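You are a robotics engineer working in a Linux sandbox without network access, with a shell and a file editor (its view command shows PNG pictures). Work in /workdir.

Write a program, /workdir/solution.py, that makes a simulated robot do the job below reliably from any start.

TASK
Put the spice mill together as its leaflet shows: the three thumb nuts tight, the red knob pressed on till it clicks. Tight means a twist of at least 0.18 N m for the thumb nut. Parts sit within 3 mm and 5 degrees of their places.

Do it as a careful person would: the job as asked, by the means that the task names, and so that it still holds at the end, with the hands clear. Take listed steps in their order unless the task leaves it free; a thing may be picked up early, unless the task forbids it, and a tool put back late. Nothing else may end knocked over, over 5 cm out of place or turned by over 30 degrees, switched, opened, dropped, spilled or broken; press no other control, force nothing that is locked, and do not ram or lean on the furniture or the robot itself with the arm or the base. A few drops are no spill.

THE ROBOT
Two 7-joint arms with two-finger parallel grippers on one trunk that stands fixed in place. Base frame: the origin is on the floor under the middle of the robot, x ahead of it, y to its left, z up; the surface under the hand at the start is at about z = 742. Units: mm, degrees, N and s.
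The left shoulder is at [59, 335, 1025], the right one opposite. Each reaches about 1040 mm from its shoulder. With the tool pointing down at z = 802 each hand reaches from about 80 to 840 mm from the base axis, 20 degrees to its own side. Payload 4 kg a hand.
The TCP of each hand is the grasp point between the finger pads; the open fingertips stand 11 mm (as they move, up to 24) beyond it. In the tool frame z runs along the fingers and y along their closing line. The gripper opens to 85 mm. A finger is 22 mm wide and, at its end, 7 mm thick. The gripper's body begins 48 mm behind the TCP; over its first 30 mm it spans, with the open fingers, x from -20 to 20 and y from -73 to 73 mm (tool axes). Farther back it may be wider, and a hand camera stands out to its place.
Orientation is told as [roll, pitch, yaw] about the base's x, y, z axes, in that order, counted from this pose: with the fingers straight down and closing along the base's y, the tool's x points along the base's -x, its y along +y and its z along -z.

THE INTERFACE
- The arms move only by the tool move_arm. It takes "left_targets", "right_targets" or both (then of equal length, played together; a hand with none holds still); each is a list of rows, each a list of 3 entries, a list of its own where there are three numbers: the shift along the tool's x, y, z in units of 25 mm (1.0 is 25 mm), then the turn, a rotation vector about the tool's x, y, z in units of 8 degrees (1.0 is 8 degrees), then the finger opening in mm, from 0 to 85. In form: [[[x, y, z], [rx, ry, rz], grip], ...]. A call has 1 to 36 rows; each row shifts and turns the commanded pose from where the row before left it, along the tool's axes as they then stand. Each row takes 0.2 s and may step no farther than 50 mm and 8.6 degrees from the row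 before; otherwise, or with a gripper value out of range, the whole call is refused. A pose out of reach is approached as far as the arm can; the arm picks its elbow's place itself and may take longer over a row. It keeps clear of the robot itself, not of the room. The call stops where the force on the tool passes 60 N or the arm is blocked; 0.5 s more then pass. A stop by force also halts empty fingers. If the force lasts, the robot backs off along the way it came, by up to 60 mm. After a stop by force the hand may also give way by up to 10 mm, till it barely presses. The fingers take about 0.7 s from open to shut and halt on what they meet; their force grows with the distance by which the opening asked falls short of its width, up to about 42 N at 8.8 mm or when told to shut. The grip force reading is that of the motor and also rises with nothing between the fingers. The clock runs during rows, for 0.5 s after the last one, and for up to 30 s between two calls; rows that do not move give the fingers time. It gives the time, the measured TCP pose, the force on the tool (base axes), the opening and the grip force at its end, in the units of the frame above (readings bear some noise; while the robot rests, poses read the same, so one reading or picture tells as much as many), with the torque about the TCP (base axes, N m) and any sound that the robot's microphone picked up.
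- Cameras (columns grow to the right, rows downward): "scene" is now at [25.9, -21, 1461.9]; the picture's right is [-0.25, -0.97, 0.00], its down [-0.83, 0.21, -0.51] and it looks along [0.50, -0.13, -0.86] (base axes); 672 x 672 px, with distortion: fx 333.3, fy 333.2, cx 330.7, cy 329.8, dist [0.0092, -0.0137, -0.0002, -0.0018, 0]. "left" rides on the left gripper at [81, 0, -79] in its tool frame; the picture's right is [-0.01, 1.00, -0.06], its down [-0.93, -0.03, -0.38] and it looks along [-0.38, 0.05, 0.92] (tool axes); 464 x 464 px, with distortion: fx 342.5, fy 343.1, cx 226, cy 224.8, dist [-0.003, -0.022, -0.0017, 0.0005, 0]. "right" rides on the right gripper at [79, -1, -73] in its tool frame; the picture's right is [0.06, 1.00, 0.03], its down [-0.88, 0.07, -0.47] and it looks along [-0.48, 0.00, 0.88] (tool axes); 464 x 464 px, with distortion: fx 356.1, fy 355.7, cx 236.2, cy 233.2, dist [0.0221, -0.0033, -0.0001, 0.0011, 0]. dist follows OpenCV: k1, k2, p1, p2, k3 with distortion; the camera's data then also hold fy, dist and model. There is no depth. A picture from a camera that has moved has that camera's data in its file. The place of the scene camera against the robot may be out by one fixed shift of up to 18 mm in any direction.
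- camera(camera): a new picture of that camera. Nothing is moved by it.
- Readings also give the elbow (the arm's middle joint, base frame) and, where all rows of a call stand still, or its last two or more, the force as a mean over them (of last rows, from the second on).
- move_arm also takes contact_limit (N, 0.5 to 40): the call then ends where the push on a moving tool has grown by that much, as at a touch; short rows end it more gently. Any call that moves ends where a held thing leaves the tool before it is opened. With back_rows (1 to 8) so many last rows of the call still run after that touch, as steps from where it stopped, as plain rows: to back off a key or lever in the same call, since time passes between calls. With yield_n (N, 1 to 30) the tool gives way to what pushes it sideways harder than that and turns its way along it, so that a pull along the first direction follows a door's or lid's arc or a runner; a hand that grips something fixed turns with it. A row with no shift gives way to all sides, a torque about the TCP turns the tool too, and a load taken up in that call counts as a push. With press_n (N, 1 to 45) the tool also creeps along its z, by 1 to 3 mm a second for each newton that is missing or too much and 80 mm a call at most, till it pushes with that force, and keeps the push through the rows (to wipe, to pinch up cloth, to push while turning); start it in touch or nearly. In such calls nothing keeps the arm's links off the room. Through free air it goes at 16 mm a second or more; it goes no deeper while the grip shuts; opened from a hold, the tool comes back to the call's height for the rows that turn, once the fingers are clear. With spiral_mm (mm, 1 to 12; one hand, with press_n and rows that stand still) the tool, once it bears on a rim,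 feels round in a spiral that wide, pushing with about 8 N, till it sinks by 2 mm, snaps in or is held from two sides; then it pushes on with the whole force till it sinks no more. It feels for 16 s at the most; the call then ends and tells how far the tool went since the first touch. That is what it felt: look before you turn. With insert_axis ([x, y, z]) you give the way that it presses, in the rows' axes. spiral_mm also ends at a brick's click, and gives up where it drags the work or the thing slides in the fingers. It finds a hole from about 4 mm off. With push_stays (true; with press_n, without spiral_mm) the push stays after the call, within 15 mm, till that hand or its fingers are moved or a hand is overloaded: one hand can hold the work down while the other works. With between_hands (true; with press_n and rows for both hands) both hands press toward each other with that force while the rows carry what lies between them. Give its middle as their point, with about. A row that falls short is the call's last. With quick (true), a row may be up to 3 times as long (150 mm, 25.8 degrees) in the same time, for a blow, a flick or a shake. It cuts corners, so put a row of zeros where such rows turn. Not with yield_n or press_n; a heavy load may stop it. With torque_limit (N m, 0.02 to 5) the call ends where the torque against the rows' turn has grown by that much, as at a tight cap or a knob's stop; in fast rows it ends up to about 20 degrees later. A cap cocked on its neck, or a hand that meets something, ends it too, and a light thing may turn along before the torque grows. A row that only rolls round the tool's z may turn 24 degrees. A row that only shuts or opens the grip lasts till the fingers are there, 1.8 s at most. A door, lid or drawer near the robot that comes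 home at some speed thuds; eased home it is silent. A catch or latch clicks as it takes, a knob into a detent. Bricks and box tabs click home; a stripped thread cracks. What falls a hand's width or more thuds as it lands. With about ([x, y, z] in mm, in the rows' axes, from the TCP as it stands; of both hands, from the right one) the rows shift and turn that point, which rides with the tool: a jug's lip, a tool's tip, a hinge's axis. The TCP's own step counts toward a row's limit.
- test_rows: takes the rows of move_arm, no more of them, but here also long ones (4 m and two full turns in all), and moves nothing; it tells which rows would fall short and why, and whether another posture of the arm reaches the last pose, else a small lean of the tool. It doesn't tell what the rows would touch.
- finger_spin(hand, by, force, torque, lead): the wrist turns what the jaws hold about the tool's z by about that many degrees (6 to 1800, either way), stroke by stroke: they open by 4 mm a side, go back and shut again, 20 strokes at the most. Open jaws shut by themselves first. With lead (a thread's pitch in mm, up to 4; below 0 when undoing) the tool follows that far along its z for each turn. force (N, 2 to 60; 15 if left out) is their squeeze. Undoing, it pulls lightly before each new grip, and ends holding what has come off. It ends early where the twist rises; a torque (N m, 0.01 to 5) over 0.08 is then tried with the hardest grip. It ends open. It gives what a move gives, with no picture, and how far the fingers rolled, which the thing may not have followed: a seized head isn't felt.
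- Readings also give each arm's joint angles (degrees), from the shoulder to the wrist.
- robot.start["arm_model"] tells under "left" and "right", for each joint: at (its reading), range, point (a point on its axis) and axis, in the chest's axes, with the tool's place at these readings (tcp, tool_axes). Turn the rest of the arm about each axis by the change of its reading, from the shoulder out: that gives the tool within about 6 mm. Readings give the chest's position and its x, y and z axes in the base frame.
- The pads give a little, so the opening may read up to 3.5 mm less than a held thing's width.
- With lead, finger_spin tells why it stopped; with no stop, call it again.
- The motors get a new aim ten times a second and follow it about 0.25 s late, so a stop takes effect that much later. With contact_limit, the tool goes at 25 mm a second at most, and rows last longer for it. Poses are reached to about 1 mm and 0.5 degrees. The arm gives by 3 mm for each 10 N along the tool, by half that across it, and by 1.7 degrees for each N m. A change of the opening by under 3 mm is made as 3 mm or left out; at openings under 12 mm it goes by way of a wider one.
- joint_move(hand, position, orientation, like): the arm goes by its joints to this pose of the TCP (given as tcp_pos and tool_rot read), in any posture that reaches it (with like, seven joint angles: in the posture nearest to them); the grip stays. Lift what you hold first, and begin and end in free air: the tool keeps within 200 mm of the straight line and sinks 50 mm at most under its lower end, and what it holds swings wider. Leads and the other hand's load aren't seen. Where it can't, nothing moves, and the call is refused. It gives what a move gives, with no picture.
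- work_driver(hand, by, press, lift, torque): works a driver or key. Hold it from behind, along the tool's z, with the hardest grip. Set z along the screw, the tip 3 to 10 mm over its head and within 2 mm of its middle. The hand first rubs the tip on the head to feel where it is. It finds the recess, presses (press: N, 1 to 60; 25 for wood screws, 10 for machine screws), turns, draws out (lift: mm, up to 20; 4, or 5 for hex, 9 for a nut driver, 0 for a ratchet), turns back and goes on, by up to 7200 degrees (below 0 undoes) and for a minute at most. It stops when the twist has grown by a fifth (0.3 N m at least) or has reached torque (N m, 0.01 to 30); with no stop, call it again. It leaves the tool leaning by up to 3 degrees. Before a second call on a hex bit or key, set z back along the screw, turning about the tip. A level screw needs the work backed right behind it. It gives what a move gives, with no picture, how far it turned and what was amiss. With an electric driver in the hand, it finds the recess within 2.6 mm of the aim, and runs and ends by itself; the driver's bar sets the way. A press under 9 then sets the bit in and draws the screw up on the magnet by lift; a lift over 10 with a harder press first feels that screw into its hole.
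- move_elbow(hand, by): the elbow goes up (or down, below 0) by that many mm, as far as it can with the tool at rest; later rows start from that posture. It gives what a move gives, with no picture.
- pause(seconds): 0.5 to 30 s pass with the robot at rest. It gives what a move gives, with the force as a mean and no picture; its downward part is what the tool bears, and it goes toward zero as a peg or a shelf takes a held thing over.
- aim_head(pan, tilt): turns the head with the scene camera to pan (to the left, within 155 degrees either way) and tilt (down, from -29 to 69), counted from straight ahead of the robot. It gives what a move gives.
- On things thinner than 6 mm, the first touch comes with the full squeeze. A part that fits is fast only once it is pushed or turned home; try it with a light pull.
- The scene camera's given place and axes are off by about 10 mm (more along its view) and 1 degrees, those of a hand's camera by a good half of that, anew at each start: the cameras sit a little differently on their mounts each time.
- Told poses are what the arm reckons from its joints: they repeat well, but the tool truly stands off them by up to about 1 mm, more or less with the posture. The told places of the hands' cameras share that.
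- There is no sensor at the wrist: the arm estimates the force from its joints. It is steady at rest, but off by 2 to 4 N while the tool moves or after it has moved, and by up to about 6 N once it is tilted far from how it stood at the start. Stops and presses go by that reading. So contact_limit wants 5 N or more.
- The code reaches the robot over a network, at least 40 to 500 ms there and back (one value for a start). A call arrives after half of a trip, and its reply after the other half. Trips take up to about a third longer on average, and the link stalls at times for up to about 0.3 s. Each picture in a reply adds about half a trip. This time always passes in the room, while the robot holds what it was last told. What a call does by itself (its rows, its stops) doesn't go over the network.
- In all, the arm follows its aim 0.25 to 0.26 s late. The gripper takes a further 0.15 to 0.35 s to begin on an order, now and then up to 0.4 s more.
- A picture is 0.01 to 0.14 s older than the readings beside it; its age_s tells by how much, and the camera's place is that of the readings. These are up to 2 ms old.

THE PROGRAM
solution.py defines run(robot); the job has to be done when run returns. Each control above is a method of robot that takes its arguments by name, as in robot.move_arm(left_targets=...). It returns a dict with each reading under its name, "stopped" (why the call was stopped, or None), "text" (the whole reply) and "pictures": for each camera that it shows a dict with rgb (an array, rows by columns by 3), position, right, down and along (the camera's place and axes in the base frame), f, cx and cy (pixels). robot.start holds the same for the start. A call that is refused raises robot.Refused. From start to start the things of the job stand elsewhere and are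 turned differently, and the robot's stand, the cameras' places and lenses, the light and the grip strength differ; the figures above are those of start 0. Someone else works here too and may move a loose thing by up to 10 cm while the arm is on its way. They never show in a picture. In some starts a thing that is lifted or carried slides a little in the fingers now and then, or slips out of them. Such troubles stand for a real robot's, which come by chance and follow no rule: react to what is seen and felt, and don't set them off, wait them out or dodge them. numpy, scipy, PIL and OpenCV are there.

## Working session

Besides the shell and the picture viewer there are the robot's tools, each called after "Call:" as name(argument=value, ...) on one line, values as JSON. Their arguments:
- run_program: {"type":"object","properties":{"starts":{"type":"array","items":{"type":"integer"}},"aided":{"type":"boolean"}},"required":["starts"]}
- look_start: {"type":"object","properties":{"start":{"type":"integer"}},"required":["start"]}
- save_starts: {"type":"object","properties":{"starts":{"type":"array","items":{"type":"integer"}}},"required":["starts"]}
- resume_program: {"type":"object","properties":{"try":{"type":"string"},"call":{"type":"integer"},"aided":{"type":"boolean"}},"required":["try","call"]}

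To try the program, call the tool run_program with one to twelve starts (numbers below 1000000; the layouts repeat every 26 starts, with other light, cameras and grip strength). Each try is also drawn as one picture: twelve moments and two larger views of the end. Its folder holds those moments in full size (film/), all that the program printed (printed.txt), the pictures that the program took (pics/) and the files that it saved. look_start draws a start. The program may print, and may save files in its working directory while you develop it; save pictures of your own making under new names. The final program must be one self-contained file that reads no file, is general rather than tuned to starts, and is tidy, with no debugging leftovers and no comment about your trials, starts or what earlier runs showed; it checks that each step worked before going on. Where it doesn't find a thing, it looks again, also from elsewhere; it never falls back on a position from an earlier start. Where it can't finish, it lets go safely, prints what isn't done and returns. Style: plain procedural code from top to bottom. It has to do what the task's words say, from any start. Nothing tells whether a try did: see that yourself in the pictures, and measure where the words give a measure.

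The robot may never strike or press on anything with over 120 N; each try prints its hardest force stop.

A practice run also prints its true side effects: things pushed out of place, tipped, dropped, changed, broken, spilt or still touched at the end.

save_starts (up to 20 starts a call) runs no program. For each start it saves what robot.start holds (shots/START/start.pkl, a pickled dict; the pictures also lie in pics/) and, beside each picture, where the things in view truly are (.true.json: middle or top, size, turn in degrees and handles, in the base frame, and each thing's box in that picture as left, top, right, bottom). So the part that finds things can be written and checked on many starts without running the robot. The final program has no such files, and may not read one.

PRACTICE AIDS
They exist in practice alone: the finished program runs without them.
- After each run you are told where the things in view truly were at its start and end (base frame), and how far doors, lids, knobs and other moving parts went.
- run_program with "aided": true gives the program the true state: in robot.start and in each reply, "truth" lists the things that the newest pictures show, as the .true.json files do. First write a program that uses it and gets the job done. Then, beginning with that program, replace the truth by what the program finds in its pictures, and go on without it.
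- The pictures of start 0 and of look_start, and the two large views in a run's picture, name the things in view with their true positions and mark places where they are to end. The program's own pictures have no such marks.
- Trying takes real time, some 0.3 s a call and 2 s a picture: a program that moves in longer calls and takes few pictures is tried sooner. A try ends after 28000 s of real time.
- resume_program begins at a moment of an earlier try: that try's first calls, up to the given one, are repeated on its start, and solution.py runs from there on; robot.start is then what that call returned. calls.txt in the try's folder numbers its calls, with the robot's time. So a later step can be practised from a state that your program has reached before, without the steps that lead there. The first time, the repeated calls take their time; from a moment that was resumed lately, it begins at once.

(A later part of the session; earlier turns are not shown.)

```bash
cd /workdir && cat src/d_vision.py src/e_search.py
```

```text
# ---------------------------------------------------------------- pictures

COLOUR_MIX = np.array([[1 / 3, 1 / 3, 1 / 3], [0.9, -0.9, 0], [0.45, 0.45, -0.9]], np.float32)


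def sized(T, scale=None):
    """The pose with this mill's size folded in, to be applied to a shape."""
    return T @ np.diag([scale or now.scale] * 3 + [1.0])


def moved_by(T, change):
    return T @ pose(change[:3], turn(change[3:]))


def camera_pose(picture):
    axes = Rotation.from_matrix(np.c_[picture['right'], picture['down'], picture['along']]).as_matrix()
    return pose(picture['position'], axes)


def make_view(hand, picture, opening):
    """A picture prepared for matching; `field` holds each pixel's edge direction as a doubled angle."""
    rgb = cv2.GaussianBlur(picture['rgb'].astype(np.float32), (0, 0), 0.8)
    mixed = rgb @ COLOUR_MIX.T
    gx, gy = (cv2.Sobel(mixed, cv2.CV_32F, *order, scale=1 / 8) for order in ((1, 0), (0, 1)))
    power = (gx ** 2 + gy ** 2).sum(2)
    grain = float(np.sqrt(np.median(power))) + 0.3
    field = np.dstack([(gx ** 2 - gy ** 2).sum(2), 2 * (gx * gy).sum(2)]) / (power + (2 * grain) ** 2)[..., None]
    return SimpleNamespace(hand=hand, tool=camera_pose(picture) @ inverse(now.told_mount[hand]), opening=opening,
                           rgb=np.uint8(rgb + 0.5), mixed=mixed, field=field, grain=grain,
                           fingers=finger_solids(opening), distortion=np.float32(picture.get('dist', [0] * 5)),
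                           focal=np.float32([picture['f'], picture.get('fy', picture['f'])]),
                           centre=np.float32([picture['cx'], picture['cy']]))


def snap(hand):
    picture = now.robot.camera(camera=hand)['pictures'][hand]
    return make_view(hand, picture, float(reading(hand, 'opening')))


def eye_pose(view):
    return view.tool @ now.mount[view.hand]


def project(view, points):
    """Pixels of points given in the camera's frame."""
    depth = np.maximum(points[..., 2], 1)
    x, y = np.clip(points[..., 0] / depth, -1.2, 1.2), np.clip(points[..., 1] / depth, -1.2, 1.2)
    k1, k2, p1, p2, k3 = view.distortion
    r2 = x * x + y * y
    gain = 1 + r2 * (k1 + r2 * (k2 + r2 * k3)) + 2 * (p1 * y + p2 * x)
    return np.stack([x * gain + p2 * r2, y * gain + p1 * r2], -1) * view.focal + view.centre


def sample(image, pixels, method=cv2.INTER_LINEAR):
    return cv2.remap(image, pixels.astype(np.float32), None, method, borderMode=cv2.BORDER_REPLICATE)


def in_frame(view, pixels):
    return ((pixels > 4) & (pixels < np.array(view.rgb.shape[1::-1]) - 5)).all(-1)


def in_sight(view, points, others):
    """Which points (base frame) are hidden neither by the fingers nor by the other things."""
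    eye = eye_pose(view)[:3, 3]
    clear = ~hidden(apply(inverse(view.tool), points), now.mount[view.hand][:3, 3], view.fingers, -0.6)
    for other in others:
        form, back = SHAPES[other.kind], np.linalg.inv(sized(other.pose))
        start, end = apply(back, points), apply(back, eye)
        if (norm(np.cross(unit(start - end), form.middle - end)) < form.radius).any():
            clear &= ~hidden(start, end, form.solids, 0.0)
    return clear


def sighting(view, form, placing, others=None):
    """The edge points that show when `placing` puts the shape into the camera's frame, with pixels and normals."""
    eye = np.linalg.inv(placing)[:3, 3]
    edges = outline(form, eye)
    edges = edges[~hidden(edges[:, :3], eye, form.solids, 0.25)]
    whole = len(edges)
    edges = edges[in_frame(view, project(view, apply(placing, edges[:, :3])))]
    if others is not None:
        edges = edges[in_sight(view, apply(eye_pose(view) @ placing, edges[:, :3]), others)]
    pixels = project(view, apply(placing, edges[:, :3]))
    along = unit(project(view, apply(placing, edges[:, :3] + 0.3 * edges[:, 3:])) - pixels)
    return SimpleNamespace(view=view, placing=placing, points=edges[:, :3], pixels=pixels, along=along,
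                           normals=along[:, ::-1] * [-1, 1], whole=whole)


def sight(view, kind, T, others):
    return sighting(view, SHAPES[kind], inverse(eye_pose(view)) @ sized(T), others)


def thinned(seen, step):
    seen.points, seen.normals = seen.points[::step], seen.normals[::step]
    return seen


def best_first(scored):
    return sorted(scored, key=lambda entry: -entry[0])


def find_edges(seen, reach):
    """For each point, how far along its normal the picture's edge lies, and how clear it is (0 to 1)."""
    steps = np.arange(-reach - 1, reach + 1.01, 0.5)
    across = seen.pixels[:, None] + steps[:, None] * seen.normals[:, None]
    profile = sum(sample(seen.view.mixed, across + side * seen.along[:, None], cv2.INTER_CUBIC) / 3
                  for side in (-1.5, 0, 1.5))
    slope, steps = norm(profile[:, 2:] - profile[:, :-2]), steps[2:-2]
    peaks = (slope[:, 1:-1] >= slope[:, :-2]) & (slope[:, 1:-1] > slope[:, 2:])
    rows, best = np.arange(len(slope)), (peaks * np.sqrt(slope[:, 1:-1]) * np.exp(-(steps / reach) ** 2)).argmax(1)
    before, top, after = (slope[rows, best + i] for i in range(3))
    fine = np.clip(0.25 * (before - after) / np.minimum(before - 2 * top + after, -1e-6), -0.5, 0.5)
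    return steps[best] + fine, peaks[rows, best] * top ** 2 / (top ** 2 + (2 * seen.view.grain) ** 2)


def agreement(seen, pixels):
    """How well the picture's edges at these pixels run the way the shape's edges do (-1 to 1)."""
    nx, ny = seen.normals.T
    field = sample(seen.view.field, pixels)
    return field[..., 0] * (nx * nx - ny * ny) + field[..., 1] * (2 * nx * ny)


def slide(sightings, shifts):
    """The best of the shifts (base frame) for what is sighted, and its score."""
    scores, count = np.zeros(len(shifts)), 20
    for seen in sightings:
        if len(seen.points):
            points = apply(seen.placing, seen.points) + (shifts @ eye_pose(seen.view)[:3, :3])[:, None]
            scores += agreement(seen, project(seen.view, points.astype(np.float32))).sum(1)
            count += len(seen.points)
    return scores.max() / count, shifts[scores.argmax()]


def grid(reach, step, height=0):
    flat, tall = (np.arange(-(r // step), r // step + 1) * step for r in (reach, height))
    return np.array(list(itertools.product(flat, flat, tall)), float)


def match(sightings):
    """The share of the sighted edge points that the pictures bear out."""
    total, count = 0.0, 10
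    for seen in sightings:
        if len(seen.points):
            offsets, _ = find_edges(seen, 3)
            total += (agreement(seen, seen.pixels[None])[0] * np.exp(-(offsets / 1.5) ** 2)).sum()
            count += len(offsets)
    return total / count


def fit(subjects, placings, spread, reaches):
    """Least-squares fit of shapes to the pictures' edges, searching for these ever closer.

    Each subject is (view, shape, things that may hide it). `placings(x)` puts each into its camera's frame,
    and `spread` tells how far from zero each of the unknowns x is expected to be.
    """
    x, stiffness = np.zeros(len(spread)), 1 / np.square(spread)
    for reach in reaches:
        normal, pull = np.diag(stiffness), -stiffness * x
        nudged = np.array([placings(x + 0.01 * step) for step in np.eye(len(x))])
        for i, ((view, form, others), placing) in enumerate(zip(subjects, placings(x))):
            seen = sighting(view, form, placing, others)
            if len(seen.points) < 6:
                continue
            offsets, clarity = find_edges(seen, reach)
            weights = clarity / (1 + (offsets / (0.35 * reach)) ** 2) ** 2
            points = seen.points @ nudged[:, i, :3, :3].transpose(0, 2, 1) + nudged[:, i, None, :3, 3]
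            slopes = ((project(view, points) - seen.pixels) * seen.normals).sum(2) / 0.01
            normal += (slopes * weights) @ slopes.T
            pull += slopes @ (weights * offsets)
        x = x + np.linalg.solve(normal, pull)
    return x


# ---------------------------------------------------------------- the table from above

CELL, MAP_CORNER = 2.0, np.array([200.0, -700.0])
MAP = np.dstack(np.meshgrid(np.arange(420) * CELL, np.arange(700) * CELL)) + MAP_CORNER


def cells(points):
    return (np.asarray(points)[..., :2] - MAP_CORNER) / CELL


def disc(radius):
    size = 2 * int(round(radius / CELL)) + 1
    return cv2.getStructuringElement(cv2.MORPH_ELLIPSE, (size, size))


def fill_hull(image, pixels, value=1):
    cv2.fillConvexPoly(image, cv2.convexHull(np.round(pixels * 16).astype(np.int32)), value, shift=4)
    return image


def footprint(kind, T, size=MAP.shape[:2]):
    image = np.zeros(size, np.uint8)
    for solid in SHAPES[kind].solids:
        fill_hull(image, cells(apply(sized(T), solid.hull)))
    return image


def silhouette(view, solids, T):
    image = np.zeros(view.rgb.shape[:2], np.uint8)
    for solid in solids:
        fill_hull(image, project(view, apply(inverse(eye_pose(view)) @ T, solid.hull)))
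    return image


def map_pixels(view, height, others):
    """Where the view shows each cell of the map at this height over the table, and whether it does."""
    points = np.dstack([MAP, np.full(MAP.shape[:2], now.table + height)]).astype(np.float32)
    pixels = project(view, cv2.transform(points, inverse(eye_pose(view))[:3]))
    covered = silhouette(view, view.fingers, view.tool)
    for other in others:
        covered |= silhouette(view, SHAPES[other.kind].solids, sized(other.pose))
    covered[[0, -1]] = covered[:, [0, -1]] = 1
    return pixels, sample(cv2.dilate(covered, np.ones((9, 9))), pixels, cv2.INTER_NEAREST) == 0


def edge_map(views, height, others):
    """The edges at this height that the views agree on, as doubled angles."""
    total, count = 0.0, 0.7
    for view in views:
        pixels, shown = map_pixels(view, height, others)
        field, right = sample(view.field, pixels), np.radians(bearing(eye_pose(view)[:3, 0]))
        total = total + shown * (field[..., 0] - 1j * field[..., 1]) * np.exp(2j * right)
        count = count + shown
    return (total / count).astype(np.complex64)


def bare_table(views):
    """The cells of the map where some view shows nothing but the table's own colour."""
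    bare = np.zeros(MAP.shape[:2], bool)
    for view in views:
        pixels, shown = map_pixels(view, 0, [])
        colour = np.log(sample(view.rgb, pixels) + np.float32(8))
        usual = colour[shown & (abs(MAP[..., 0] - 600) < 250) & (abs(MAP[..., 1] + 50) < 500)]
        low, high = np.percentile(usual.sum(1), [45, 85])
        wood = np.median(usual[(usual.sum(1) >= low) & (usual.sum(1) <= high)], axis=0)
        now.wood[view.hand].append(wood)
        light = (colour - wood).mean(2, keepdims=True)
        bare |= shown & (np.hypot(norm(colour - wood - light) / 0.13, np.minimum(light[..., 0], 0) / 0.9) < 1)
    return bare


def hue(views, kind, T):
    """How much redder and how much yellower than the table a thing at this pose looks."""
    colours = []
    for view in views:
        inside = silhouette(view, SHAPES[kind].solids, sized(T)) > silhouette(view, view.fingers, view.tool)
        if inside.sum() > 100:
            colours.append(np.log(view.rgb[inside] + 8.0) - np.median(now.wood[view.hand], axis=0))
    red, green, blue = np.vstack(colours or [np.zeros(3)]).T
    return np.median(red - green), np.median(green - blue)


# ---------------------------------------------------------------- finding things

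ROUND = ('ring', 'cone', 'sleeve', 'cover', 'nut', 'knob')

# The ways each thing can lie, as turns from its upright pose; the likeliest comes first.
RESTS = {'body': [(0, 0, 0)],
         'drawer': [(0, 0, 0), (0, 90, 0), (0, -90, 0), (0, 180, 0), (-90, 0, 0)],
         'ring': [(0, 0, 0), (0, 90, 0)],
         'cone': [(0, 0, 0), (0, 100, 0), (0, 180, 0)],
         'sleeve': [(0, 0, 0), (0, 90, 0)],
         'hopper': [(0, 0, 0), (90, 0, 0), (180, 0, 0)],
         'cover': [(0, 0, 0), (0, 180, 0), (0, 146, 0)],
         'crank': [(0, 0, 0), (90, 0, 0), (-90, 0, 0), (179.6, 0, 11.9)],
         'nut': [(0, 0, 0), (0, 180, 0), (0, 90, 0)],
         'knob': [(0, 80.5, 0), (0, 0, 0), (0, 180, 0)]}

# The match at which a thing counts as found at first sight.
FOUND = {'body': 0.3, 'drawer': 0.33, 'hopper': 0.38, 'crank': 0.38, 'cover': 0.4, 'ring': 0.4, 'knob': 0.46,
         'nut': 0.44, 'cone': 0.4, 'sleeve': 0.48}


def middle(kind, T):
    return apply(sized(T), SHAPES[kind].middle)


def underside(kind, T):
    return apply(sized(T), SHAPES[kind].hull)[:, 2].min()


def resting(kind, R, place, floor=0.0):
    """The pose of a thing with these axes and its middle over `place`, lying `floor` over the table."""
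    T = pose(R=R)
    return shifted(T, np.r_[place[:2] - middle(kind, T)[:2], now.table + floor - underside(kind, T)])


def showing(views, kind, T):
    """The views that have the thing in their frame, the nearest first."""
    places = [(apply(inverse(eye_pose(view)), middle(kind, T)), view) for view in views]
    framed = [(-norm(place), view) for place, view in places if in_frame(view, project(view, place))]
    return [view for _, view in best_first(framed)]


def refine(kind, T, views, others, spread=(5, 5, 0.3, 0.01, 0.01, 5), reaches=(5, 3, 2, 2), axes=np.eye(3)):
    """The match and the pose that fits the views best. `spread` is for shifts along and turns about the axes."""
    centre, backs = middle(kind, T), [inverse(eye_pose(view)) for view in views]

    def changed(x):
        return shifted(turned_about(T, centre, axes @ x[3:]), axes @ x[:3])

    def placings(x):
        return np.reshape(backs, (-1, 4, 4)) @ sized(changed(x))

    found = changed(fit([(view, SHAPES[kind], others) for view in views], placings, spread, reaches))
    return match([sight(view, kind, found, others) for view in views]), found


def proposals(kind, rest, views, others, count, floor=0.0, allowed=True):
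    """Poses at which the thing's outline from above fits the map's edges best."""
    form, T = SHAPES[kind], sized(resting(kind, turn(rest), np.zeros(2), floor))
    eye = apply(np.linalg.inv(T), (0, 0, now.table + 350))
    edges = outline(form, eye)
    edges = edges[~hidden(edges[:, :3], eye, form.solids, 0.25)]
    points, along = apply(T, edges[:, :3]), unit(edges[:, 3:] @ T[:3, :3].T)
    levels = np.round((points[:, 2] - now.table) / 4) * 4
    spectra = {level: fft2(edge_map(views, level, others)) for level in set(levels) if np.mean(levels == level) > 0.08}
    step = 10 if form.radius < 45 else 4
    best, best_yaw = np.zeros((2, *MAP.shape[:2]))
    for yaw in [0] if kind in ROUND and rest[1] % 180 == 0 else range(0, 360, step):
        places = np.round(points @ turn(yaw * UP).T / CELL).astype(int)
        directions = -((along @ turn(yaw * UP).T) @ [1, 1j, 0]) ** 2
        total = 0
        for level, spectrum in spectra.items():
            stamp, here = np.zeros_like(spectrum), levels == level
            np.add.at(stamp, (places[here, 1], places[here, 0]), directions[here])
            total = total + spectrum * fft2(stamp).conj()
        score = ifft2(total).real / len(points)
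        best_yaw[score > best], best = yaw, np.maximum(best, score)
    peaks = np.argwhere((best == cv2.dilate(best, disc(10))) & (best > 0.05) & allowed)
    peaks = sorted(map(tuple, peaks), key=lambda cell: -best[cell])[:count]
    return [resting(kind, turn(best_yaw[cell] * UP) @ turn(rest), MAP[cell], floor) for cell in peaks]


def home_in(kind, guess, views, others, yaws=(0,), reach=4):
    """The match and the pose that fits best near the guess."""
    views, tried = showing(views, kind, guess)[:5], []
    for yaw in yaws:
        T = turned_about(guess, middle(kind, guess), yaw * UP)
        score, shift = slide([sight(view, kind, T, others) for view in views], grid(reach, 0.8))
        tried.append((score, shifted(T, shift)))
    return refine(kind, best_first(tried)[0][1], views, others)


def fit_leaning(kind, guess, views, others):
    """The match and the pose of a part that may lie askew on something, near the guess."""
    tried, shifts = [], grid(6, 1.5, 9) + 7 * UP
    for swing in grid(20, 10):
        T = turned_about(guess, middle(kind, guess), swing)
        score, shift = slide([thinned(sight(view, kind, T, others), 2) for view in views], shifts)
        tried.append((score, shifted(T, shift)))
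    return best_first([refine(kind, T, views, others, (3, 3, 3, 6, 6, 6), (8, 5, 3, 2, 2))
                       for _, T in best_first(tried)[:3]])[0]


def looks_right(kind, T, views):
    redder, yellower = hue(views, kind, T)
    if kind in ('ring', 'cone', 'sleeve', 'crank'):
        return -0.4 < redder < 0.3 and yellower < 0.35
    return {'cover': redder < -0.2, 'knob': redder > 0.3, 'nut': -0.2 < redder < 0.42 and yellower > 0}.get(kind, True)


def search(kind, rests, views, floor=0.0):
    """The matches and poses, best first, at which the views show such a thing lying `floor` over the table."""
    others = besides()
    heights = height_map(others, 0) - floor
    covering = besides(now.body) if floor else others
    found = [home_in(kind, guess, views, others, [yaw]) for rest in rests
             for guess in proposals(kind, rest, views, covering, 4, floor, abs(heights) < 6.5) for yaw in (0, 180)]
    return [(score, T) for score, T in best_first(found) if score > 0.18 and looks_right(kind, T, views)
            and np.mean(heights[footprint(kind, T) > 0] > 6.5) < 0.3]
```

```bash
cd /workdir && cat src/f_calibrate.py src/g_room.py
```

```text
# ---------------------------------------------------------------- the cameras, the table's height and the mill's size

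def fit_to_fingers(hand, views):
    """Correct the camera's place on the hand by where it sees the finger pads."""
    subjects = [(view, finger_shape(view.opening), None) for view in views]
    told = now.told_mount[hand]
    _, shift = slide([sighting(view, form, inverse(told)) for view, form, _ in subjects], grid(14, 1.4, 20))
    rough = shifted(told, -shift @ views[0].tool[:3, :3])
    change = fit(subjects, lambda x: [inverse(moved_by(rough, x))] * len(views), [5] * 3 + [0.1] * 3, (5, 4, 3, 2, 2))
    now.mount[hand] = moved_by(rough, change)
    return match([sighting(view, form, inverse(now.mount[hand])) for view, form, _ in subjects])


def size_up_body(views):
    """Find the body while its size and the table's height are still unknown. Returns its pose and match."""
    tried = []
    for now.scale in np.arange(0.9, 1.11, 0.04):
        for guess in proposals('body', RESTS['body'][0], views, [], 2):
            near = showing(views, 'body', guess)[:5]
            for yaw in (-3, 0, 3, 177, 180, 183):
                T = turned_about(guess, middle('body', guess) / 2 + guess[:3, 3] / 2, yaw * UP)
                score, shift = slide([thinned(sight(view, 'body', T, []), 4) for view in near], grid(15, 2.5, 18))
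                tried.append((score, shifted(T, shift), now.scale))
    fitted = [fit_body(T, scale, showing(views, 'body', T), []) for _, T, scale in best_first(tried)[:6]]
    return best_first(fitted)[0]


def fit_body(guess, scale, views, finger_views):
    """Fit the body's pose and size and the cameras' mounts all at once. Returns the match and these three."""
    def state(x):
        mounts = {hand: moved_by(np.eye(4), change) @ now.mount[hand] for hand, change in zip(HANDS, (x[:6], x[6:12]))}
        return moved_by(guess, [*x[12:15], 0, 0, x[15]]), scale + x[16] / 100, mounts

    def placings(x):
        body, size, mounts = state(x)
        return ([inverse(shifted(view.tool, slack) @ mounts[view.hand]) @ sized(body, size)
                 for view, slack in zip(views, x[17:].reshape(-1, 3))]
                + [inverse(mounts[view.hand]) for view in finger_views])

    subjects = [(view, SHAPES['body'], []) for view in views]
    subjects += [(view, finger_shape(view.opening), None) for view in finger_views]
    x = fit(subjects, placings, [1] * 12 + [9] * 5 + [0.3] * 3 * len(views), (8, 6, 5, 4, 3, 2, 2))
    return match([sighting(view, SHAPES['body'], placing, []) for view, placing in zip(views, placings(x))]), *state(x)


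# ---------------------------------------------------------------- keeping clear

@functools.cache
def hand_points(opening):
    """Points all over the hand and wrist, in the tool frame."""
    solids = finger_solids(opening) + [
        box(-20, 20, -66 - opening / 12, 66 + opening / 12, -100, -48), box(-34, 34, -40, 40, -100, -78),
        box(-56, -35, -17, 17, -128, -88), box(38, 102, -19, 19, -122, -80), box(-46, 75, -46, 46, -175, -130),
        box(-48, 48, -48, 48, -360, -175)]
    points = []
    for s in solids:
        gap = 4 if s.high[2] > 0 else 14
        ticks = [np.linspace(a, b, int((b - a) / gap) + 2) for a, b in zip(s.low, s.high)]
        block = np.array(list(itertools.product(*ticks)))
        points.append(block[((block == s.low) | (block == s.high)).any(1)])
    return np.vstack(points)


def besides(*left_out):
    return [thing for thing in now.things if thing.pose is not None and all(thing is not one for one in left_out)]


def height_map(things, margin):
    heights = np.zeros(MAP.shape[:2], np.float32)
    hulls = [apply(sized(thing.pose), solid.hull) for thing in things for solid in SHAPES[thing.kind].solids]
    for hull in sorted(hulls, key=lambda points: points[:, 2].max()):
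        fill_hull(heights, cells(hull), float(hull[:, 2].max() - now.table))
    return cv2.dilate(heights, disc(margin))


def headroom(heights, points):
    return (points[:, 2] - now.table - sample(heights, cells(points)[None], cv2.INTER_NEAREST)[0]).min()


def chart_room(bare):
    """Whatever is neither bare table nor a part is in the way; it is taken to rise steeply from its outline."""
    free = (bare | (height_map(besides(), 20) > 0)).astype(np.uint8)
    free = cv2.morphologyEx(cv2.morphologyEx(free, cv2.MORPH_CLOSE, disc(4)), cv2.MORPH_OPEN, disc(12))
    inward = cv2.distanceTransform(1 - free, cv2.DIST_L2, 3) * CELL
    now.clutter = np.minimum((1 - free) * 15 + 2.7 * inward, np.where(MAP[..., 0] > 780, 300, 70)).astype(np.float32)


def obstacles():
    """The heights to stay over; a thing that was lost may be anywhere near where it was last seen."""
    unsure = [(norm(MAP - thing.last_seen[:2]) < 200) * np.float32(175 if thing is now.body else 60)
              for thing in now.things if thing.pose is None and thing.last_seen is not None]
    return np.max([height_map(besides(now.carried), 20), now.clutter, *unsure], axis=0)


def travel(hand, goal, load=None, step=30):
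    """Go to a pose, rising over whatever is on the way. `load` holds the carried points in the tool frame."""
    points = hand_points(round(float(reading(hand, 'opening'))))
    if load is not None:
        points = np.vstack([points, load])
    heights = obstacles()
    path = [now.aim[hand]] + swing_path(hand, now.aim[hand], goal, step)
    needed = np.array([max(S[2, 3] + 22 - headroom(heights, apply(S, points)) for S in line_path(A, B, 8))
                       for A, B in zip(path[:1] + path, path[1:] + path[-1:])])
    needed = np.maximum(needed, min(path[0][2, 3], goal[2, 3]) if load is not None else [T[2, 3] for T in path])
    levels = np.minimum(np.maximum.accumulate(needed), np.maximum.accumulate(needed[::-1])[::-1])
    marks = [within_reach(hand, shifted(T, (level - T[2, 3]) * UP)) for T, level in zip(path, levels)]
    marks = [path[0]] + marks + [path[-1]]
    stop = play(hand, [T for A, B in zip(marks, marks[1:]) for T in line_path(A, B, step + 8)], rest=2)
    if stop:
        now.failed.append((hand, goal))
        raise Setback(f'the {hand} hand did not get where it should: {stop}')
    raise_elbow(hand)


def rest_pose(hand):
    return pose((480, 520 * SIDE[hand], now.table + 280), hand_axes(0))


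def park(hand):
    untangle(hand)
    if apart(now.aim[hand], rest_pose(hand))[0] > 20:
        travel(hand, rest_pose(hand), step=40)
        if elbow_drift(hand) > 20:
            unwind(hand, rest_pose(hand))


def untangle(hand):
    """If the elbow has swung far aside or the wrist has flipped over, go high and back to the side by the joints."""
    if elbow_drift(hand) > 60 or reading(hand, 'joint angles')[5] < 0:
        high = shifted(rest_pose(hand), 50 * UP)
        straight(hand, within_reach(hand, shifted(tool(hand), max(0, (high - tool(hand))[2, 3]) * UP)))
        unwind(hand, high)


def make_way_for(hand):
    park(HANDS[hand == 'left'])
    untangle(hand)


# ---------------------------------------------------------------- looking around

SURVEY = {'left': [(450, 380), (710, 380), (710, 210), (710, 40), (450, 40), (450, 210)],
          'right': [(450, -450), (710, -450), (710, -290), (710, -130), (450, -130), (450, -290)]}
SURVEY_OFFSETS = [(0, 0), (-70, 80), (40, -80)]
PARTS = ('hopper', 'drawer', 'cover', 'ring', 'crank', 'knob', 'nut', 'nut', 'nut', 'cone', 'sleeve')


def look_down(hand, place, height=330):
    """A picture from straight over a place on the table."""
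    make_way_for(hand)
    now.grip[hand] = 85.0
    R = hand_axes(0, angle_between(now.mount[hand][:3, 2], UP))
    eye = np.r_[np.clip(place[0], 380, 740), place[1], now.table + height]
    travel(hand, pose(eye - R @ now.mount[hand][:3, 3], R), step=40)
    return snap(hand)


def survey(offset=(0, 0)):
    return [look_down(hand, np.add(place, offset)) for hand in HANDS for place in SURVEY[hand]]


def viewpoints(hand, target, distance):
    """Poses in reach and clear of everything from which the hand's camera sees the target from several sides."""
    heights, poses = obstacles(), []
    for side, lean in ((-100, 0), (-35, 28), (20, -12), (100, 10)):
        R = hand_axes(bearing(target - shoulder(hand)) + side, lean)
        for _ in range(4):
            T = pose(target - R @ apply(now.mount[hand], (0, -25, distance)), R)
            T = within_reach(hand, shifted(T, max(0, 30 - headroom(heights, apply(T, hand_points(85)))) * UP))
            R = T[:3, :3]
        poses += [T] if np.isfinite(strain(hand, T)) else []
    return poses


def look_around(target, distance=200, hands=HANDS):
    """Pictures of a place from several sides, by the hand that gets round it best."""
    plans = {hand: viewpoints(hand, target, distance) for hand in hands}
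    hand = max(hands, key=lambda hand: len(plans[hand]) - norm(tool(hand)[:3, 3] - target) / 1000)
    make_way_for(hand)
    now.grip[hand], views = 85.0, []
    for T in plans[hand]:
        travel(hand, T, step=40)
        views.append(snap(hand))
    return views


def check_camera(hand):
    """Fit the camera's mount to its own fingers, over a plain piece of table. Returns the pictures."""
    for place in SURVEY[hand][::-1]:
        views = [look_down(hand, np.add(place, (80, 0)))]
        play(hand, [], rest=5)
        now.told_mount[hand] = inverse(tool(hand)) @ snap(hand).tool @ now.told_mount[hand]
        for opening in (55, 25):
            set_grip(hand, opening)
            views.append(snap(hand))
        set_grip(hand, 85)
        if fit_to_fingers(hand, views) > 0.55:
            return views
    raise GiveUp(f'the {hand} camera does not show its fingers clearly')


def forget_moved(views):
    """Give up the place of each loose thing that these views ought to show but do not."""
    for thing in besides(now.carried):
        if thing.seat is None:
            framed = showing(views, thing.kind, thing.pose)
            seen = [sight(view, thing.kind, thing.pose, besides(thing)) for view in framed]
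            seen = [one for one in seen if len(one.points) > 0.7 * one.whole]
            if seen and slide(seen, grid(2, 0.5))[0] < 0.6 * FOUND[thing.kind]:
                lose(thing)


def find_missing(views):
    """Look in these views for each part, as it usually lies or on its other end."""
    for thing in now.things:
        if thing.pose is None:
            rests = RESTS[thing.kind]
            on_end = [rest for rest in rests[1:] if thing.kind in ROUND and rest[1] % 180 == 0]
            found = search(thing.kind, rests[:1] + on_end, views)
            if found and found[0][0] > FOUND[thing.kind]:
                thing.pose = found[0][1]


def take_stock():
    """Calibrate the cameras, then find the body, its size, the table's height and every part."""
    finger_views = [view for hand in HANDS for view in check_camera(hand)]
    views = []
    for offset in SURVEY_OFFSETS:
        views += survey(offset)
        score, body, scale, _ = size_up_body(views)
        if score > FOUND['body']:
            break
    else:
        raise GiveUp("the mill's body is nowhere to be seen")
    now.body.pose, now.scale, now.table = body, scale, body[2, 3]
    close = [view for hand in HANDS[::-1] for view in look_around(apply(body, (0, 0, 70)), 235, [hand])]
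    _, now.body.pose, now.scale, now.mount = fit_body(body, scale, close + showing(views, 'body', body), finger_views)
    now.table = now.body.pose[2, 3]
    bare = bare_table(views)
    find_missing(views)
    chart_room(bare)
    for thing in now.things:
        if thing.pose is None:
            pick_out(thing, views)
            chart_room(bare)


def lose(thing, last_seen=None):
    thing.last_seen = middle(thing.kind, thing.pose) if last_seen is None else last_seen
    thing.pose = None
    if thing is now.body:
        move_body_to(None)
    else:
        thing.seat = None


def nearer_hand(place):
    return min(HANDS, key=lambda hand: norm((place - shoulder(hand))[:2]))


def inspect(kind, found):
    """Look closely at the best of the finds. Gives the pose of the way of lying that fits best, if any fits."""
    place, others = middle(kind, found[0][1]), besides()
    views = look_around(place, 235 if kind == 'body' else 190)
    if not views:
        return None
    score, T = best_first([home_in(kind, T, views, others, (-10, 0, 10))
                           for _, T in found if norm(middle(kind, T) - place) < 20])[0]
    if kind != 'body':
        askew = fit_leaning(kind, T, views, others)
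        score, T = askew if askew[0] > score + 0.05 and apart(askew[1], T)[1] > 5 else (score, T)
    say('inspect', kind, score, tilt_of(T), true_off(kind, T))
    return T if score > 0.75 * FOUND[kind] else None


def pick_out(thing, views):
    """Find a thing that may lie any way up, or on the mill, by close looks at what these views suggest."""
    floors = [0] if now.body.pose is None else [0, LEDGE * now.scale, DECK * now.scale]
    found = best_first([find for floor in floors for find in search(thing.kind, RESTS[thing.kind], views, floor)])
    say('finds', [(round(s, 2), np.round(middle(thing.kind, T)).tolist(), round(tilt_of(T))) for s, T in found[:6]])
    for _ in range(3):
        if found and thing.pose is None:
            thing.pose = inspect(thing.kind, found)
            found = [find for find in found if norm(middle(thing.kind, find[1]) - middle(thing.kind, found[0][1])) > 20]


def find_again(thing):
    """Search where the thing was last seen, then all over the table."""
    for offset in [None] * (thing.last_seen is not None) + SURVEY_OFFSETS:
        views = survey(offset) if offset else [look_down(nearer_hand(thing.last_seen), thing.last_seen[:2] + step, 310)
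                                               for step in ((-110, 0), (0, -70), (0, 70))]
        forget_moved(views)
        pick_out(thing, views)
        if thing.pose is not None:
            return move_body_to(now.body.pose)
    raise GiveUp(f'the {thing.kind} is nowhere to be seen')
```

```bash
cd /workdir && cat src/h_handling.py
```

```text
# ---------------------------------------------------------------- choosing a grip

# Where an upright part is held: the point between the pads, its width there, the lowest height that a
# fingertip may have on it, and the leans of the hand with which it can be fitted, the best first.
GRIPS = {'drawer': ((0, -24, 20), 57.2, 6, (0, -12, 12)),
         'ring': ((0, 0, 14), 39.8, 5.5, (28, 36)),
         'cone': ((0, 0, 26), 19.8, 16, (28, 36)),
         'sleeve': ((0, 0, 28), 15.8, 14, (28, 16, 36)),
         'hopper': ((0, 0, 47), 58.6, 33, (28, 16, 36)),
         'cover': ((0, 0, 15), 28.0, 10, (10, 0)),
         'crank': ((0, 0, 6), 21.6, 1.5, (0, 10, -10)),
         'nut': ((0, 0, 9), 25.6, 3.5, (0,)),
         'knob': ((0, 0, 23.5), 25.6, 14, (0, 12)),
         'body': ((0, 0, 100), 10.0, 80, (28, 36))}
# Where a part is held that has fallen on its head, or a flat one on its side.
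WAISTS = {'drawer': (0, 0, 17), 'ring': (0, 0, 4), 'cone': (0, 0, 3), 'sleeve': (0, 0, 12), 'hopper': (0, 0, 12),
          'cover': (0, 0, 6.5), 'crank': (0, 0, 5), 'nut': (0, 0, 6.5), 'knob': (0, 0, 22)}
# Where a long part is held lengthwise when it lies too far out for the usual grip.
ENDS = {'drawer': ((0, 39.2, 28), 3.0, 12), 'crank': ((PIN_X, 0, 17), 5.6, 8.5)}


def tilt_of(T):
    return angle_between(T[:3, 2], UP)


def holds(kind, T, anyhow):
    """Where a part at pose T can be held: the point, the lowest z for a fingertip, the width and the hand's heading."""
    def breadth(heading):
        return np.ptp(SHAPES[kind].solids[0].hull @ (hand_axes(heading)[:, 1] @ T[:3, :3]))

    def across(axis):
        return bearing(axis) + np.array([90, 270])

    (point, width, lowest, _), fallen = GRIPS[kind], tilt_of(T) > 20
    floor = underside(kind, T) + 1.8 if fallen else T[2, 3] + lowest * now.scale
    if kind in ENDS:
        narrow_ways = T[:3, 0 if kind == 'drawer' else 1], T[:3, 2]
        headings = across(min(narrow_ways, key=lambda axis: abs(axis[2])))
    elif abs(T[2, 2]) > 0.94:
        headings = bearing(T[:3, 0]) + np.arange(0, 360, 45 if fallen else 15)
    else:
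        headings = across(T[:3, 2]) + 90
        if anyhow and kind in ROUND:
            yield from ((SHAPES[kind].middle, floor, breadth(heading) - 2, heading) for heading in across(T[:3, 2]))
    if anyhow and kind in ENDS and not fallen:
        end, thickness, lowest = ENDS[kind]
        yield from ((end, T[2, 3] + lowest * now.scale, thickness, heading + 90) for heading in headings)
    by_waist = tilt_of(T) > (20 if kind in ENDS else 130)
    for heading in headings:
        yield (WAISTS[kind], floor, breadth(heading), heading) if by_waist else (point, floor, width, heading)


def grips(kind, T, leans, anyhow):
    """The ways to take a part at pose T: (tool pose in its frame, width, cost). `anyhow` admits awkward ones."""
    corners = (0, 6) if anyhow or tilt_of(T) > 20 else (0,)
    for hold, (rank, lean), corner in itertools.product(holds(kind, T, anyhow), enumerate(leans), corners):
        point, floor, width, R = apply(sized(T), hold[0]), hold[1], hold[2] * now.scale, hand_axes(hold[3], lean)
        bite = min(9.0, (point[2] - floor - (11 - corner) * abs(R[2, 0])) / -R[2, 2])
        at = pose(point - R @ (-corner * np.sign(R[2, 0]), 0, fingertip(width) - bite), R)
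        ears_hidden = 3 * (R[:, 1] @ T[:3, 1]) ** 2 if kind == 'hopper' else 0
        if bite > 0:
            yield inverse(T) @ at, width, 0.3 * rank + max(0, 3 - bite) / 2 + corner / 6 + ears_hidden


def hand_cost(hand, T, opening, maps):
    """What speaks against this pose of the hand, reached from above; infinite if it cannot be taken."""
    if T[2, 2] > -0.42 or np.isinf(cost := strain(hand, T) + strain(hand, shifted(T, 70 * UP))):
        return np.inf
    points = apply(T, hand_points(round(opening)))
    close, wide = (headroom(heights, points) for heights in maps)
    if close < 0.5:
        return np.inf
    cost += 4 * sum(who == hand and apart(T, at)[0] < 120 and apart(T, at)[1] < 20 for who, at in now.failed)
    return cost / 2 + 6 * abs(T[2, 1]) + np.clip(-wide / 4, 0, 1.5) + np.clip(-headroom(now.clutter, points) / 2, 0, 20)


def no_cost(hand, at):
    return 0


def best_move(thing, T, goals, leans, work_cost=no_cost, anyhow=False):
    """The cheapest way for one hand to carry a part from pose T to one of the goals, or None."""
    maps = [height_map(besides(thing), margin) for margin in (2, 8)]
    takes, best, lowest = [], None, np.inf
    for (grip, width, cost), hand, spare in itertools.product(grips(thing.kind, T, leans, anyhow), HANDS, (16, 8)):
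        merit = -cost - (16 - spare) / 8 - hand_cost(hand, T @ grip, min(85, width + spare), maps)
        takes.append((merit, hand, grip, width, spare))
    for merit, hand, grip, width, spare in best_first(takes):
        for goal in goals if -merit < lowest else []:
            cost = work_cost(hand, goal @ grip) - merit
            cost += hand_cost(hand, goal @ grip, width + 8, maps) if cost < lowest else 0
            if cost < lowest:
                lowest = cost
                best = SimpleNamespace(hand=hand, grip=grip, width=width, spare=spare, goal=goal, cost=cost,
                                       way_out=None, match=0.0, kept=True)
    return best


# ---------------------------------------------------------------- taking and putting down

def move_body_to(T):
    now.body.pose = T
    for thing in now.things:
        if thing.seat is not None:
            thing.pose = None if T is None else T @ thing.seat


def ease(hand, T, step=2.5, limit=6.0):
    """Go to a pose slowly. Tells whether it was reached; a touch counts once it comes twice at the same place."""
    for _ in range(6):
        before = tool(hand)
        if not straight(hand, T, step, contact_limit=limit):
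            break
        if apart(before, tool(hand))[0] < 1.2:
            break
        step = 1.0
    return apart(T, tool(hand))[0] < 2


def look_at(thing, views):
    """Measure a loose thing that the hand is about to take."""
    kind, others = thing.kind, besides(thing)
    score, T = home_in(kind, thing.pose, views[-1:], others, reach=5)
    if score < 0.6 * FOUND[kind]:
        lose(thing)
        raise Setback(f'the {kind} is no longer where it was')
    yaw = 0.01 if kind in ROUND and abs(T[2, 2]) > 0.94 else 3
    _, thing.pose = refine(kind, T, views, others, (3, 3, 0.5, 0.01, 0.01, yaw))


def grasp(thing, move):
    """Look at the thing closely and grip it. Notes how it sits in the hand as `move.held`."""
    hand = move.hand
    make_way_for(hand)
    now.grip[hand] = 85.0
    travel(hand, shifted(thing.pose @ move.grip, 70 * UP))
    views = [snap(hand)]
    look_at(thing, views)
    set_grip(hand, move.width + move.spare)
    straight(hand, shifted(thing.pose @ move.grip, 25 * UP), rest=2)
    look_at(thing, views + [snap(hand)])
    if not ease(hand, thing.pose @ move.grip):
        now.failed.append((hand, thing.pose @ move.grip))
        lose(thing)
        raise Setback(f'the fingers met something beside the {thing.kind}')
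    settle(hand, thing.pose @ move.grip)
    set_grip(hand, max(0, move.width - 12))
    now.carried, now.move, move.held = thing, move, inverse(tool(hand)) @ thing.pose
    axis = move.held[:3, 2]
    if thing.kind in ROUND and abs(axis[1]) < 0.5:
        move.held = turned_about(move.held, fingertip(move.width) * UP, swing_onto(axis, axis * [1, 0, 1]))
    check_hold(thing, move)


def take(thing, move):
    grasp(thing, move)
    straight(move.hand, shifted(now.aim[move.hand], 30 * UP), 8, rest=2)
    measure_hold(thing, move)


def holding(move):
    return -5 < reading(move.hand, 'opening') - move.width < 3


def check_hold(thing, move):
    if not holding(move):
        raise Setback(f'the {thing.kind} is not in the fingers')


def measure_hold(thing, move):
    """Measure how the part sits in the fingers. It counts as having slid only if that fits clearly better."""
    check_hold(thing, move)
    kind, view = thing.kind, snap(move.hand)
    T, axes = view.tool @ move.held, view.tool[:3, :3]
    yaw = 0.01 if kind in ROUND and abs(T[2, 2]) > 0.94 else 2
    stayed, tried = refine(kind, T, [view], [], (1, 1, 0.1, 0.1, 0.1, yaw)), []
    shifts = (grid(7, 0.5)[:, :2] * [0.4, 1] + [0, 7]) @ [np.cross(axes[:, 1], UP), -UP]
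    for swing in range(-12, 13, 3):
        guess = turned_about(stayed[1], apply(view.tool, 15 * UP), swing * axes[:, 1])
        score, shift = slide([sight(view, kind, guess, [])], shifts)
        tried.append((score - abs(swing) / 300, shifted(guess, shift)))
    slid = refine(kind, best_first(tried)[0][1], [view], [], (1, 0.3, 1, 0.01, 1, 0.01), (3, 2, 2), axes)
    say('   hold', kind, move.match, stayed[0], slid[0], middle(kind, slid[1]) - middle(kind, T), apart(slid[1], T)[1])
    move.match, T = slid if slid[0] > max(stayed[0] + 0.17, 0.7 * move.match) else stayed
    move.held = inverse(view.tool) @ T
    return view


def carry(thing, move, T):
    travel(move.hand, T @ inverse(move.held), apply(sized(move.held), SHAPES[thing.kind].edges[:, :3]), 20)
    check_hold(thing, move)


def lift(hand):
    straight(hand, shifted(now.aim[hand], 45 * UP), 10)


def let_go(thing, move, T):
    set_grip(move.hand, move.width + 8)
    now.carried, thing.pose = None, T
    lift(move.hand)


def free_spots(thing, avoid):
    """Places on the bare table with room for the part, the handiest first."""
    taken = (height_map(besides(thing), 0) + height_map([now.body], 25) + now.clutter + avoid) > 0
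    room = cv2.distanceTransform(np.uint8(~taken), cv2.DIST_L2, 3) * CELL - SHAPES[thing.kind].radius * now.scale
    reach = np.maximum(*(norm(MAP - shoulder(hand)[:2]) for hand in HANDS))
    merit = (np.minimum(room, 50) / 20 - norm(MAP - thing.pose[:2, 3]) / 250 - np.clip(reach - 650, 0, 100) / 100
             - np.maximum(0, 440 - MAP[..., 0]) / 40)
    merit[(room < 18) | (abs(MAP[..., 0] - 560) > 190) | (abs(MAP[..., 1]) > 480)] = -np.inf
    for _ in range(40):
        cell = np.unravel_index(merit.argmax(), merit.shape)
        if np.isfinite(merit[cell]):
            yield MAP[cell]
        merit[norm(MAP - MAP[cell]) < 50] = -np.inf


def righted(kind, T):
    """Sets of axes to put a part down with, the best first: upright, turned part of the way, or only swung round."""
    R, tilt = T[:3, :3], tilt_of(T)
    axes = [unit(np.cross(R[:, 2], UP))] if tilt < 160 else [R @ turn(yaw * UP)[:, 0] for yaw in range(0, 360, 45)]
    angles = [105, 90] if tilt > 130 else [tilt]
    for angle in angles + [55, 40] * (tilt > 60 and kind in ('drawer', 'crank')) + [0] * (tilt > 20):
        choices = [turn(yaw * UP) @ turn(angle * axis) @ R for axis in axes for yaw in range(0, 360, 15)]
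        yield [R for R in choices if abs(R[2, 2]) > 0.94 or abs(bearing(R[:, 2])) > (110 if angle else 150)]


def plan_shift(thing, usable, avoid):
    """A move to a free spot, if possible one where the part can be righted or, once upright, `usable` holds."""
    def promising(T):
        if tilt_of(T) < 5:
            return usable(T)
        return best_move(thing, T, [resting(kind, R, middle(kind, T), 4) for R in next(righted(kind, T))], leans)

    kind, fallen = thing.kind, tilt_of(thing.pose) > 20
    leans, drops = ((40, 50, -30, -40, 60, 0), (0.5, 4, 10)) if fallen else ((0, 15, 30, 45, -15), (0.5,))
    ways = itertools.product((False, True), righted(kind, thing.pose), drops, (True, False))
    for anyhow, choices, drop, choosy in ways:
        spots = 0
        for spot in free_spots(thing, avoid):
            goals = [resting(kind, R, spot, drop) for R in choices]
            if choosy and kind not in ROUND and tilt_of(goals[0]) < 5:
                goals = list(filter(usable, goals))
            move = goals and best_move(thing, thing.pose, goals, leans, anyhow=anyhow)
            if move and (not choosy or promising(move.goal)):
                return move
            if (spots := spots + (move is None)) == 8:
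                break
    return None


def set_down(thing, move):
    carry(thing, move, shifted(move.goal, 25 * UP))
    measure_hold(thing, move)
    ease(move.hand, move.goal @ inverse(move.held), 2)
    let_go(thing, move, resting(thing.kind, move.goal[:3, :3], middle(thing.kind, move.goal)))
    if tilt_of(move.goal) > 5:
        lose(thing)


def shift(thing, usable=lambda T: True, avoid=0):
    """Put a part elsewhere on the table, or else a neighbour that keeps the hand from it."""
    loose = [other for other in besides(now.body) if other.seat is None]
    for other in sorted(loose, key=lambda other: norm(other.pose[:3, 3] - thing.pose[:3, 3]))[:4]:
        around = 0 if other is thing else norm(MAP - thing.pose[:2, 3]) < 130
        move = plan_shift(other, usable if other is thing else lambda T: True, avoid + around)
        if move:
            take(other, move)
            return set_down(other, move)
    raise GiveUp(f'no hand can get at the {thing.kind}')


def locate():
    for thing in now.things * 3:
        if thing.pose is None:
            find_again(thing)


def fetch(kind, base, places, work_cost):
    """Pick up such a part with a grip that can take it to one of the places, given in the frame of `base`."""
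    def direct(thing, T):
        return tilt_of(T) < 20 and best_move(thing, T, base.pose @ places, GRIPS[kind][3], work_cost)

    for _ in range(6):
        locate()
        loose = [thing for thing in now.things if thing.kind == kind and thing.seat is None]
        moves = [(-move.cost - apart(thing.pose, move.goal)[0] / 300, thing, move)
                 for thing in loose if (move := direct(thing, thing.pose))]
        if moves:
            _, thing, move = best_first(moves)[0]
            move.base, move.place = base, inverse(base.pose) @ move.goal
            take(thing, move)
            return thing, move
        shift(loose[0], functools.partial(direct, loose[0]), work_area(now.body.pose) * (kind == 'drawer'))
    raise GiveUp(f'the {kind} cannot be held the way it has to go on')


def recover():
    """After a setback: put back what is still held, note what was lost, and lift the hands clear."""
    thing, move = now.carried, now.move
    if thing and holding(move) and thing is not now.body:
        if move.way_out is not None:
            straight(move.hand, move.way_out, 4)
        move.goal = shifted(thing.pose, 0.5 * UP)
        set_down(thing, move)
    elif thing:
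        now.carried = None
        lose(thing, tool(move.hand)[:3, 3])
    for hand in HANDS:
        if tool(hand)[2, 3] < now.table + 230:
            set_grip(hand, reading(hand, 'opening') + 10)
            straight(hand, within_reach(hand, shifted(tool(hand), 70 * UP)), 8)
        raise_elbow(hand)
```

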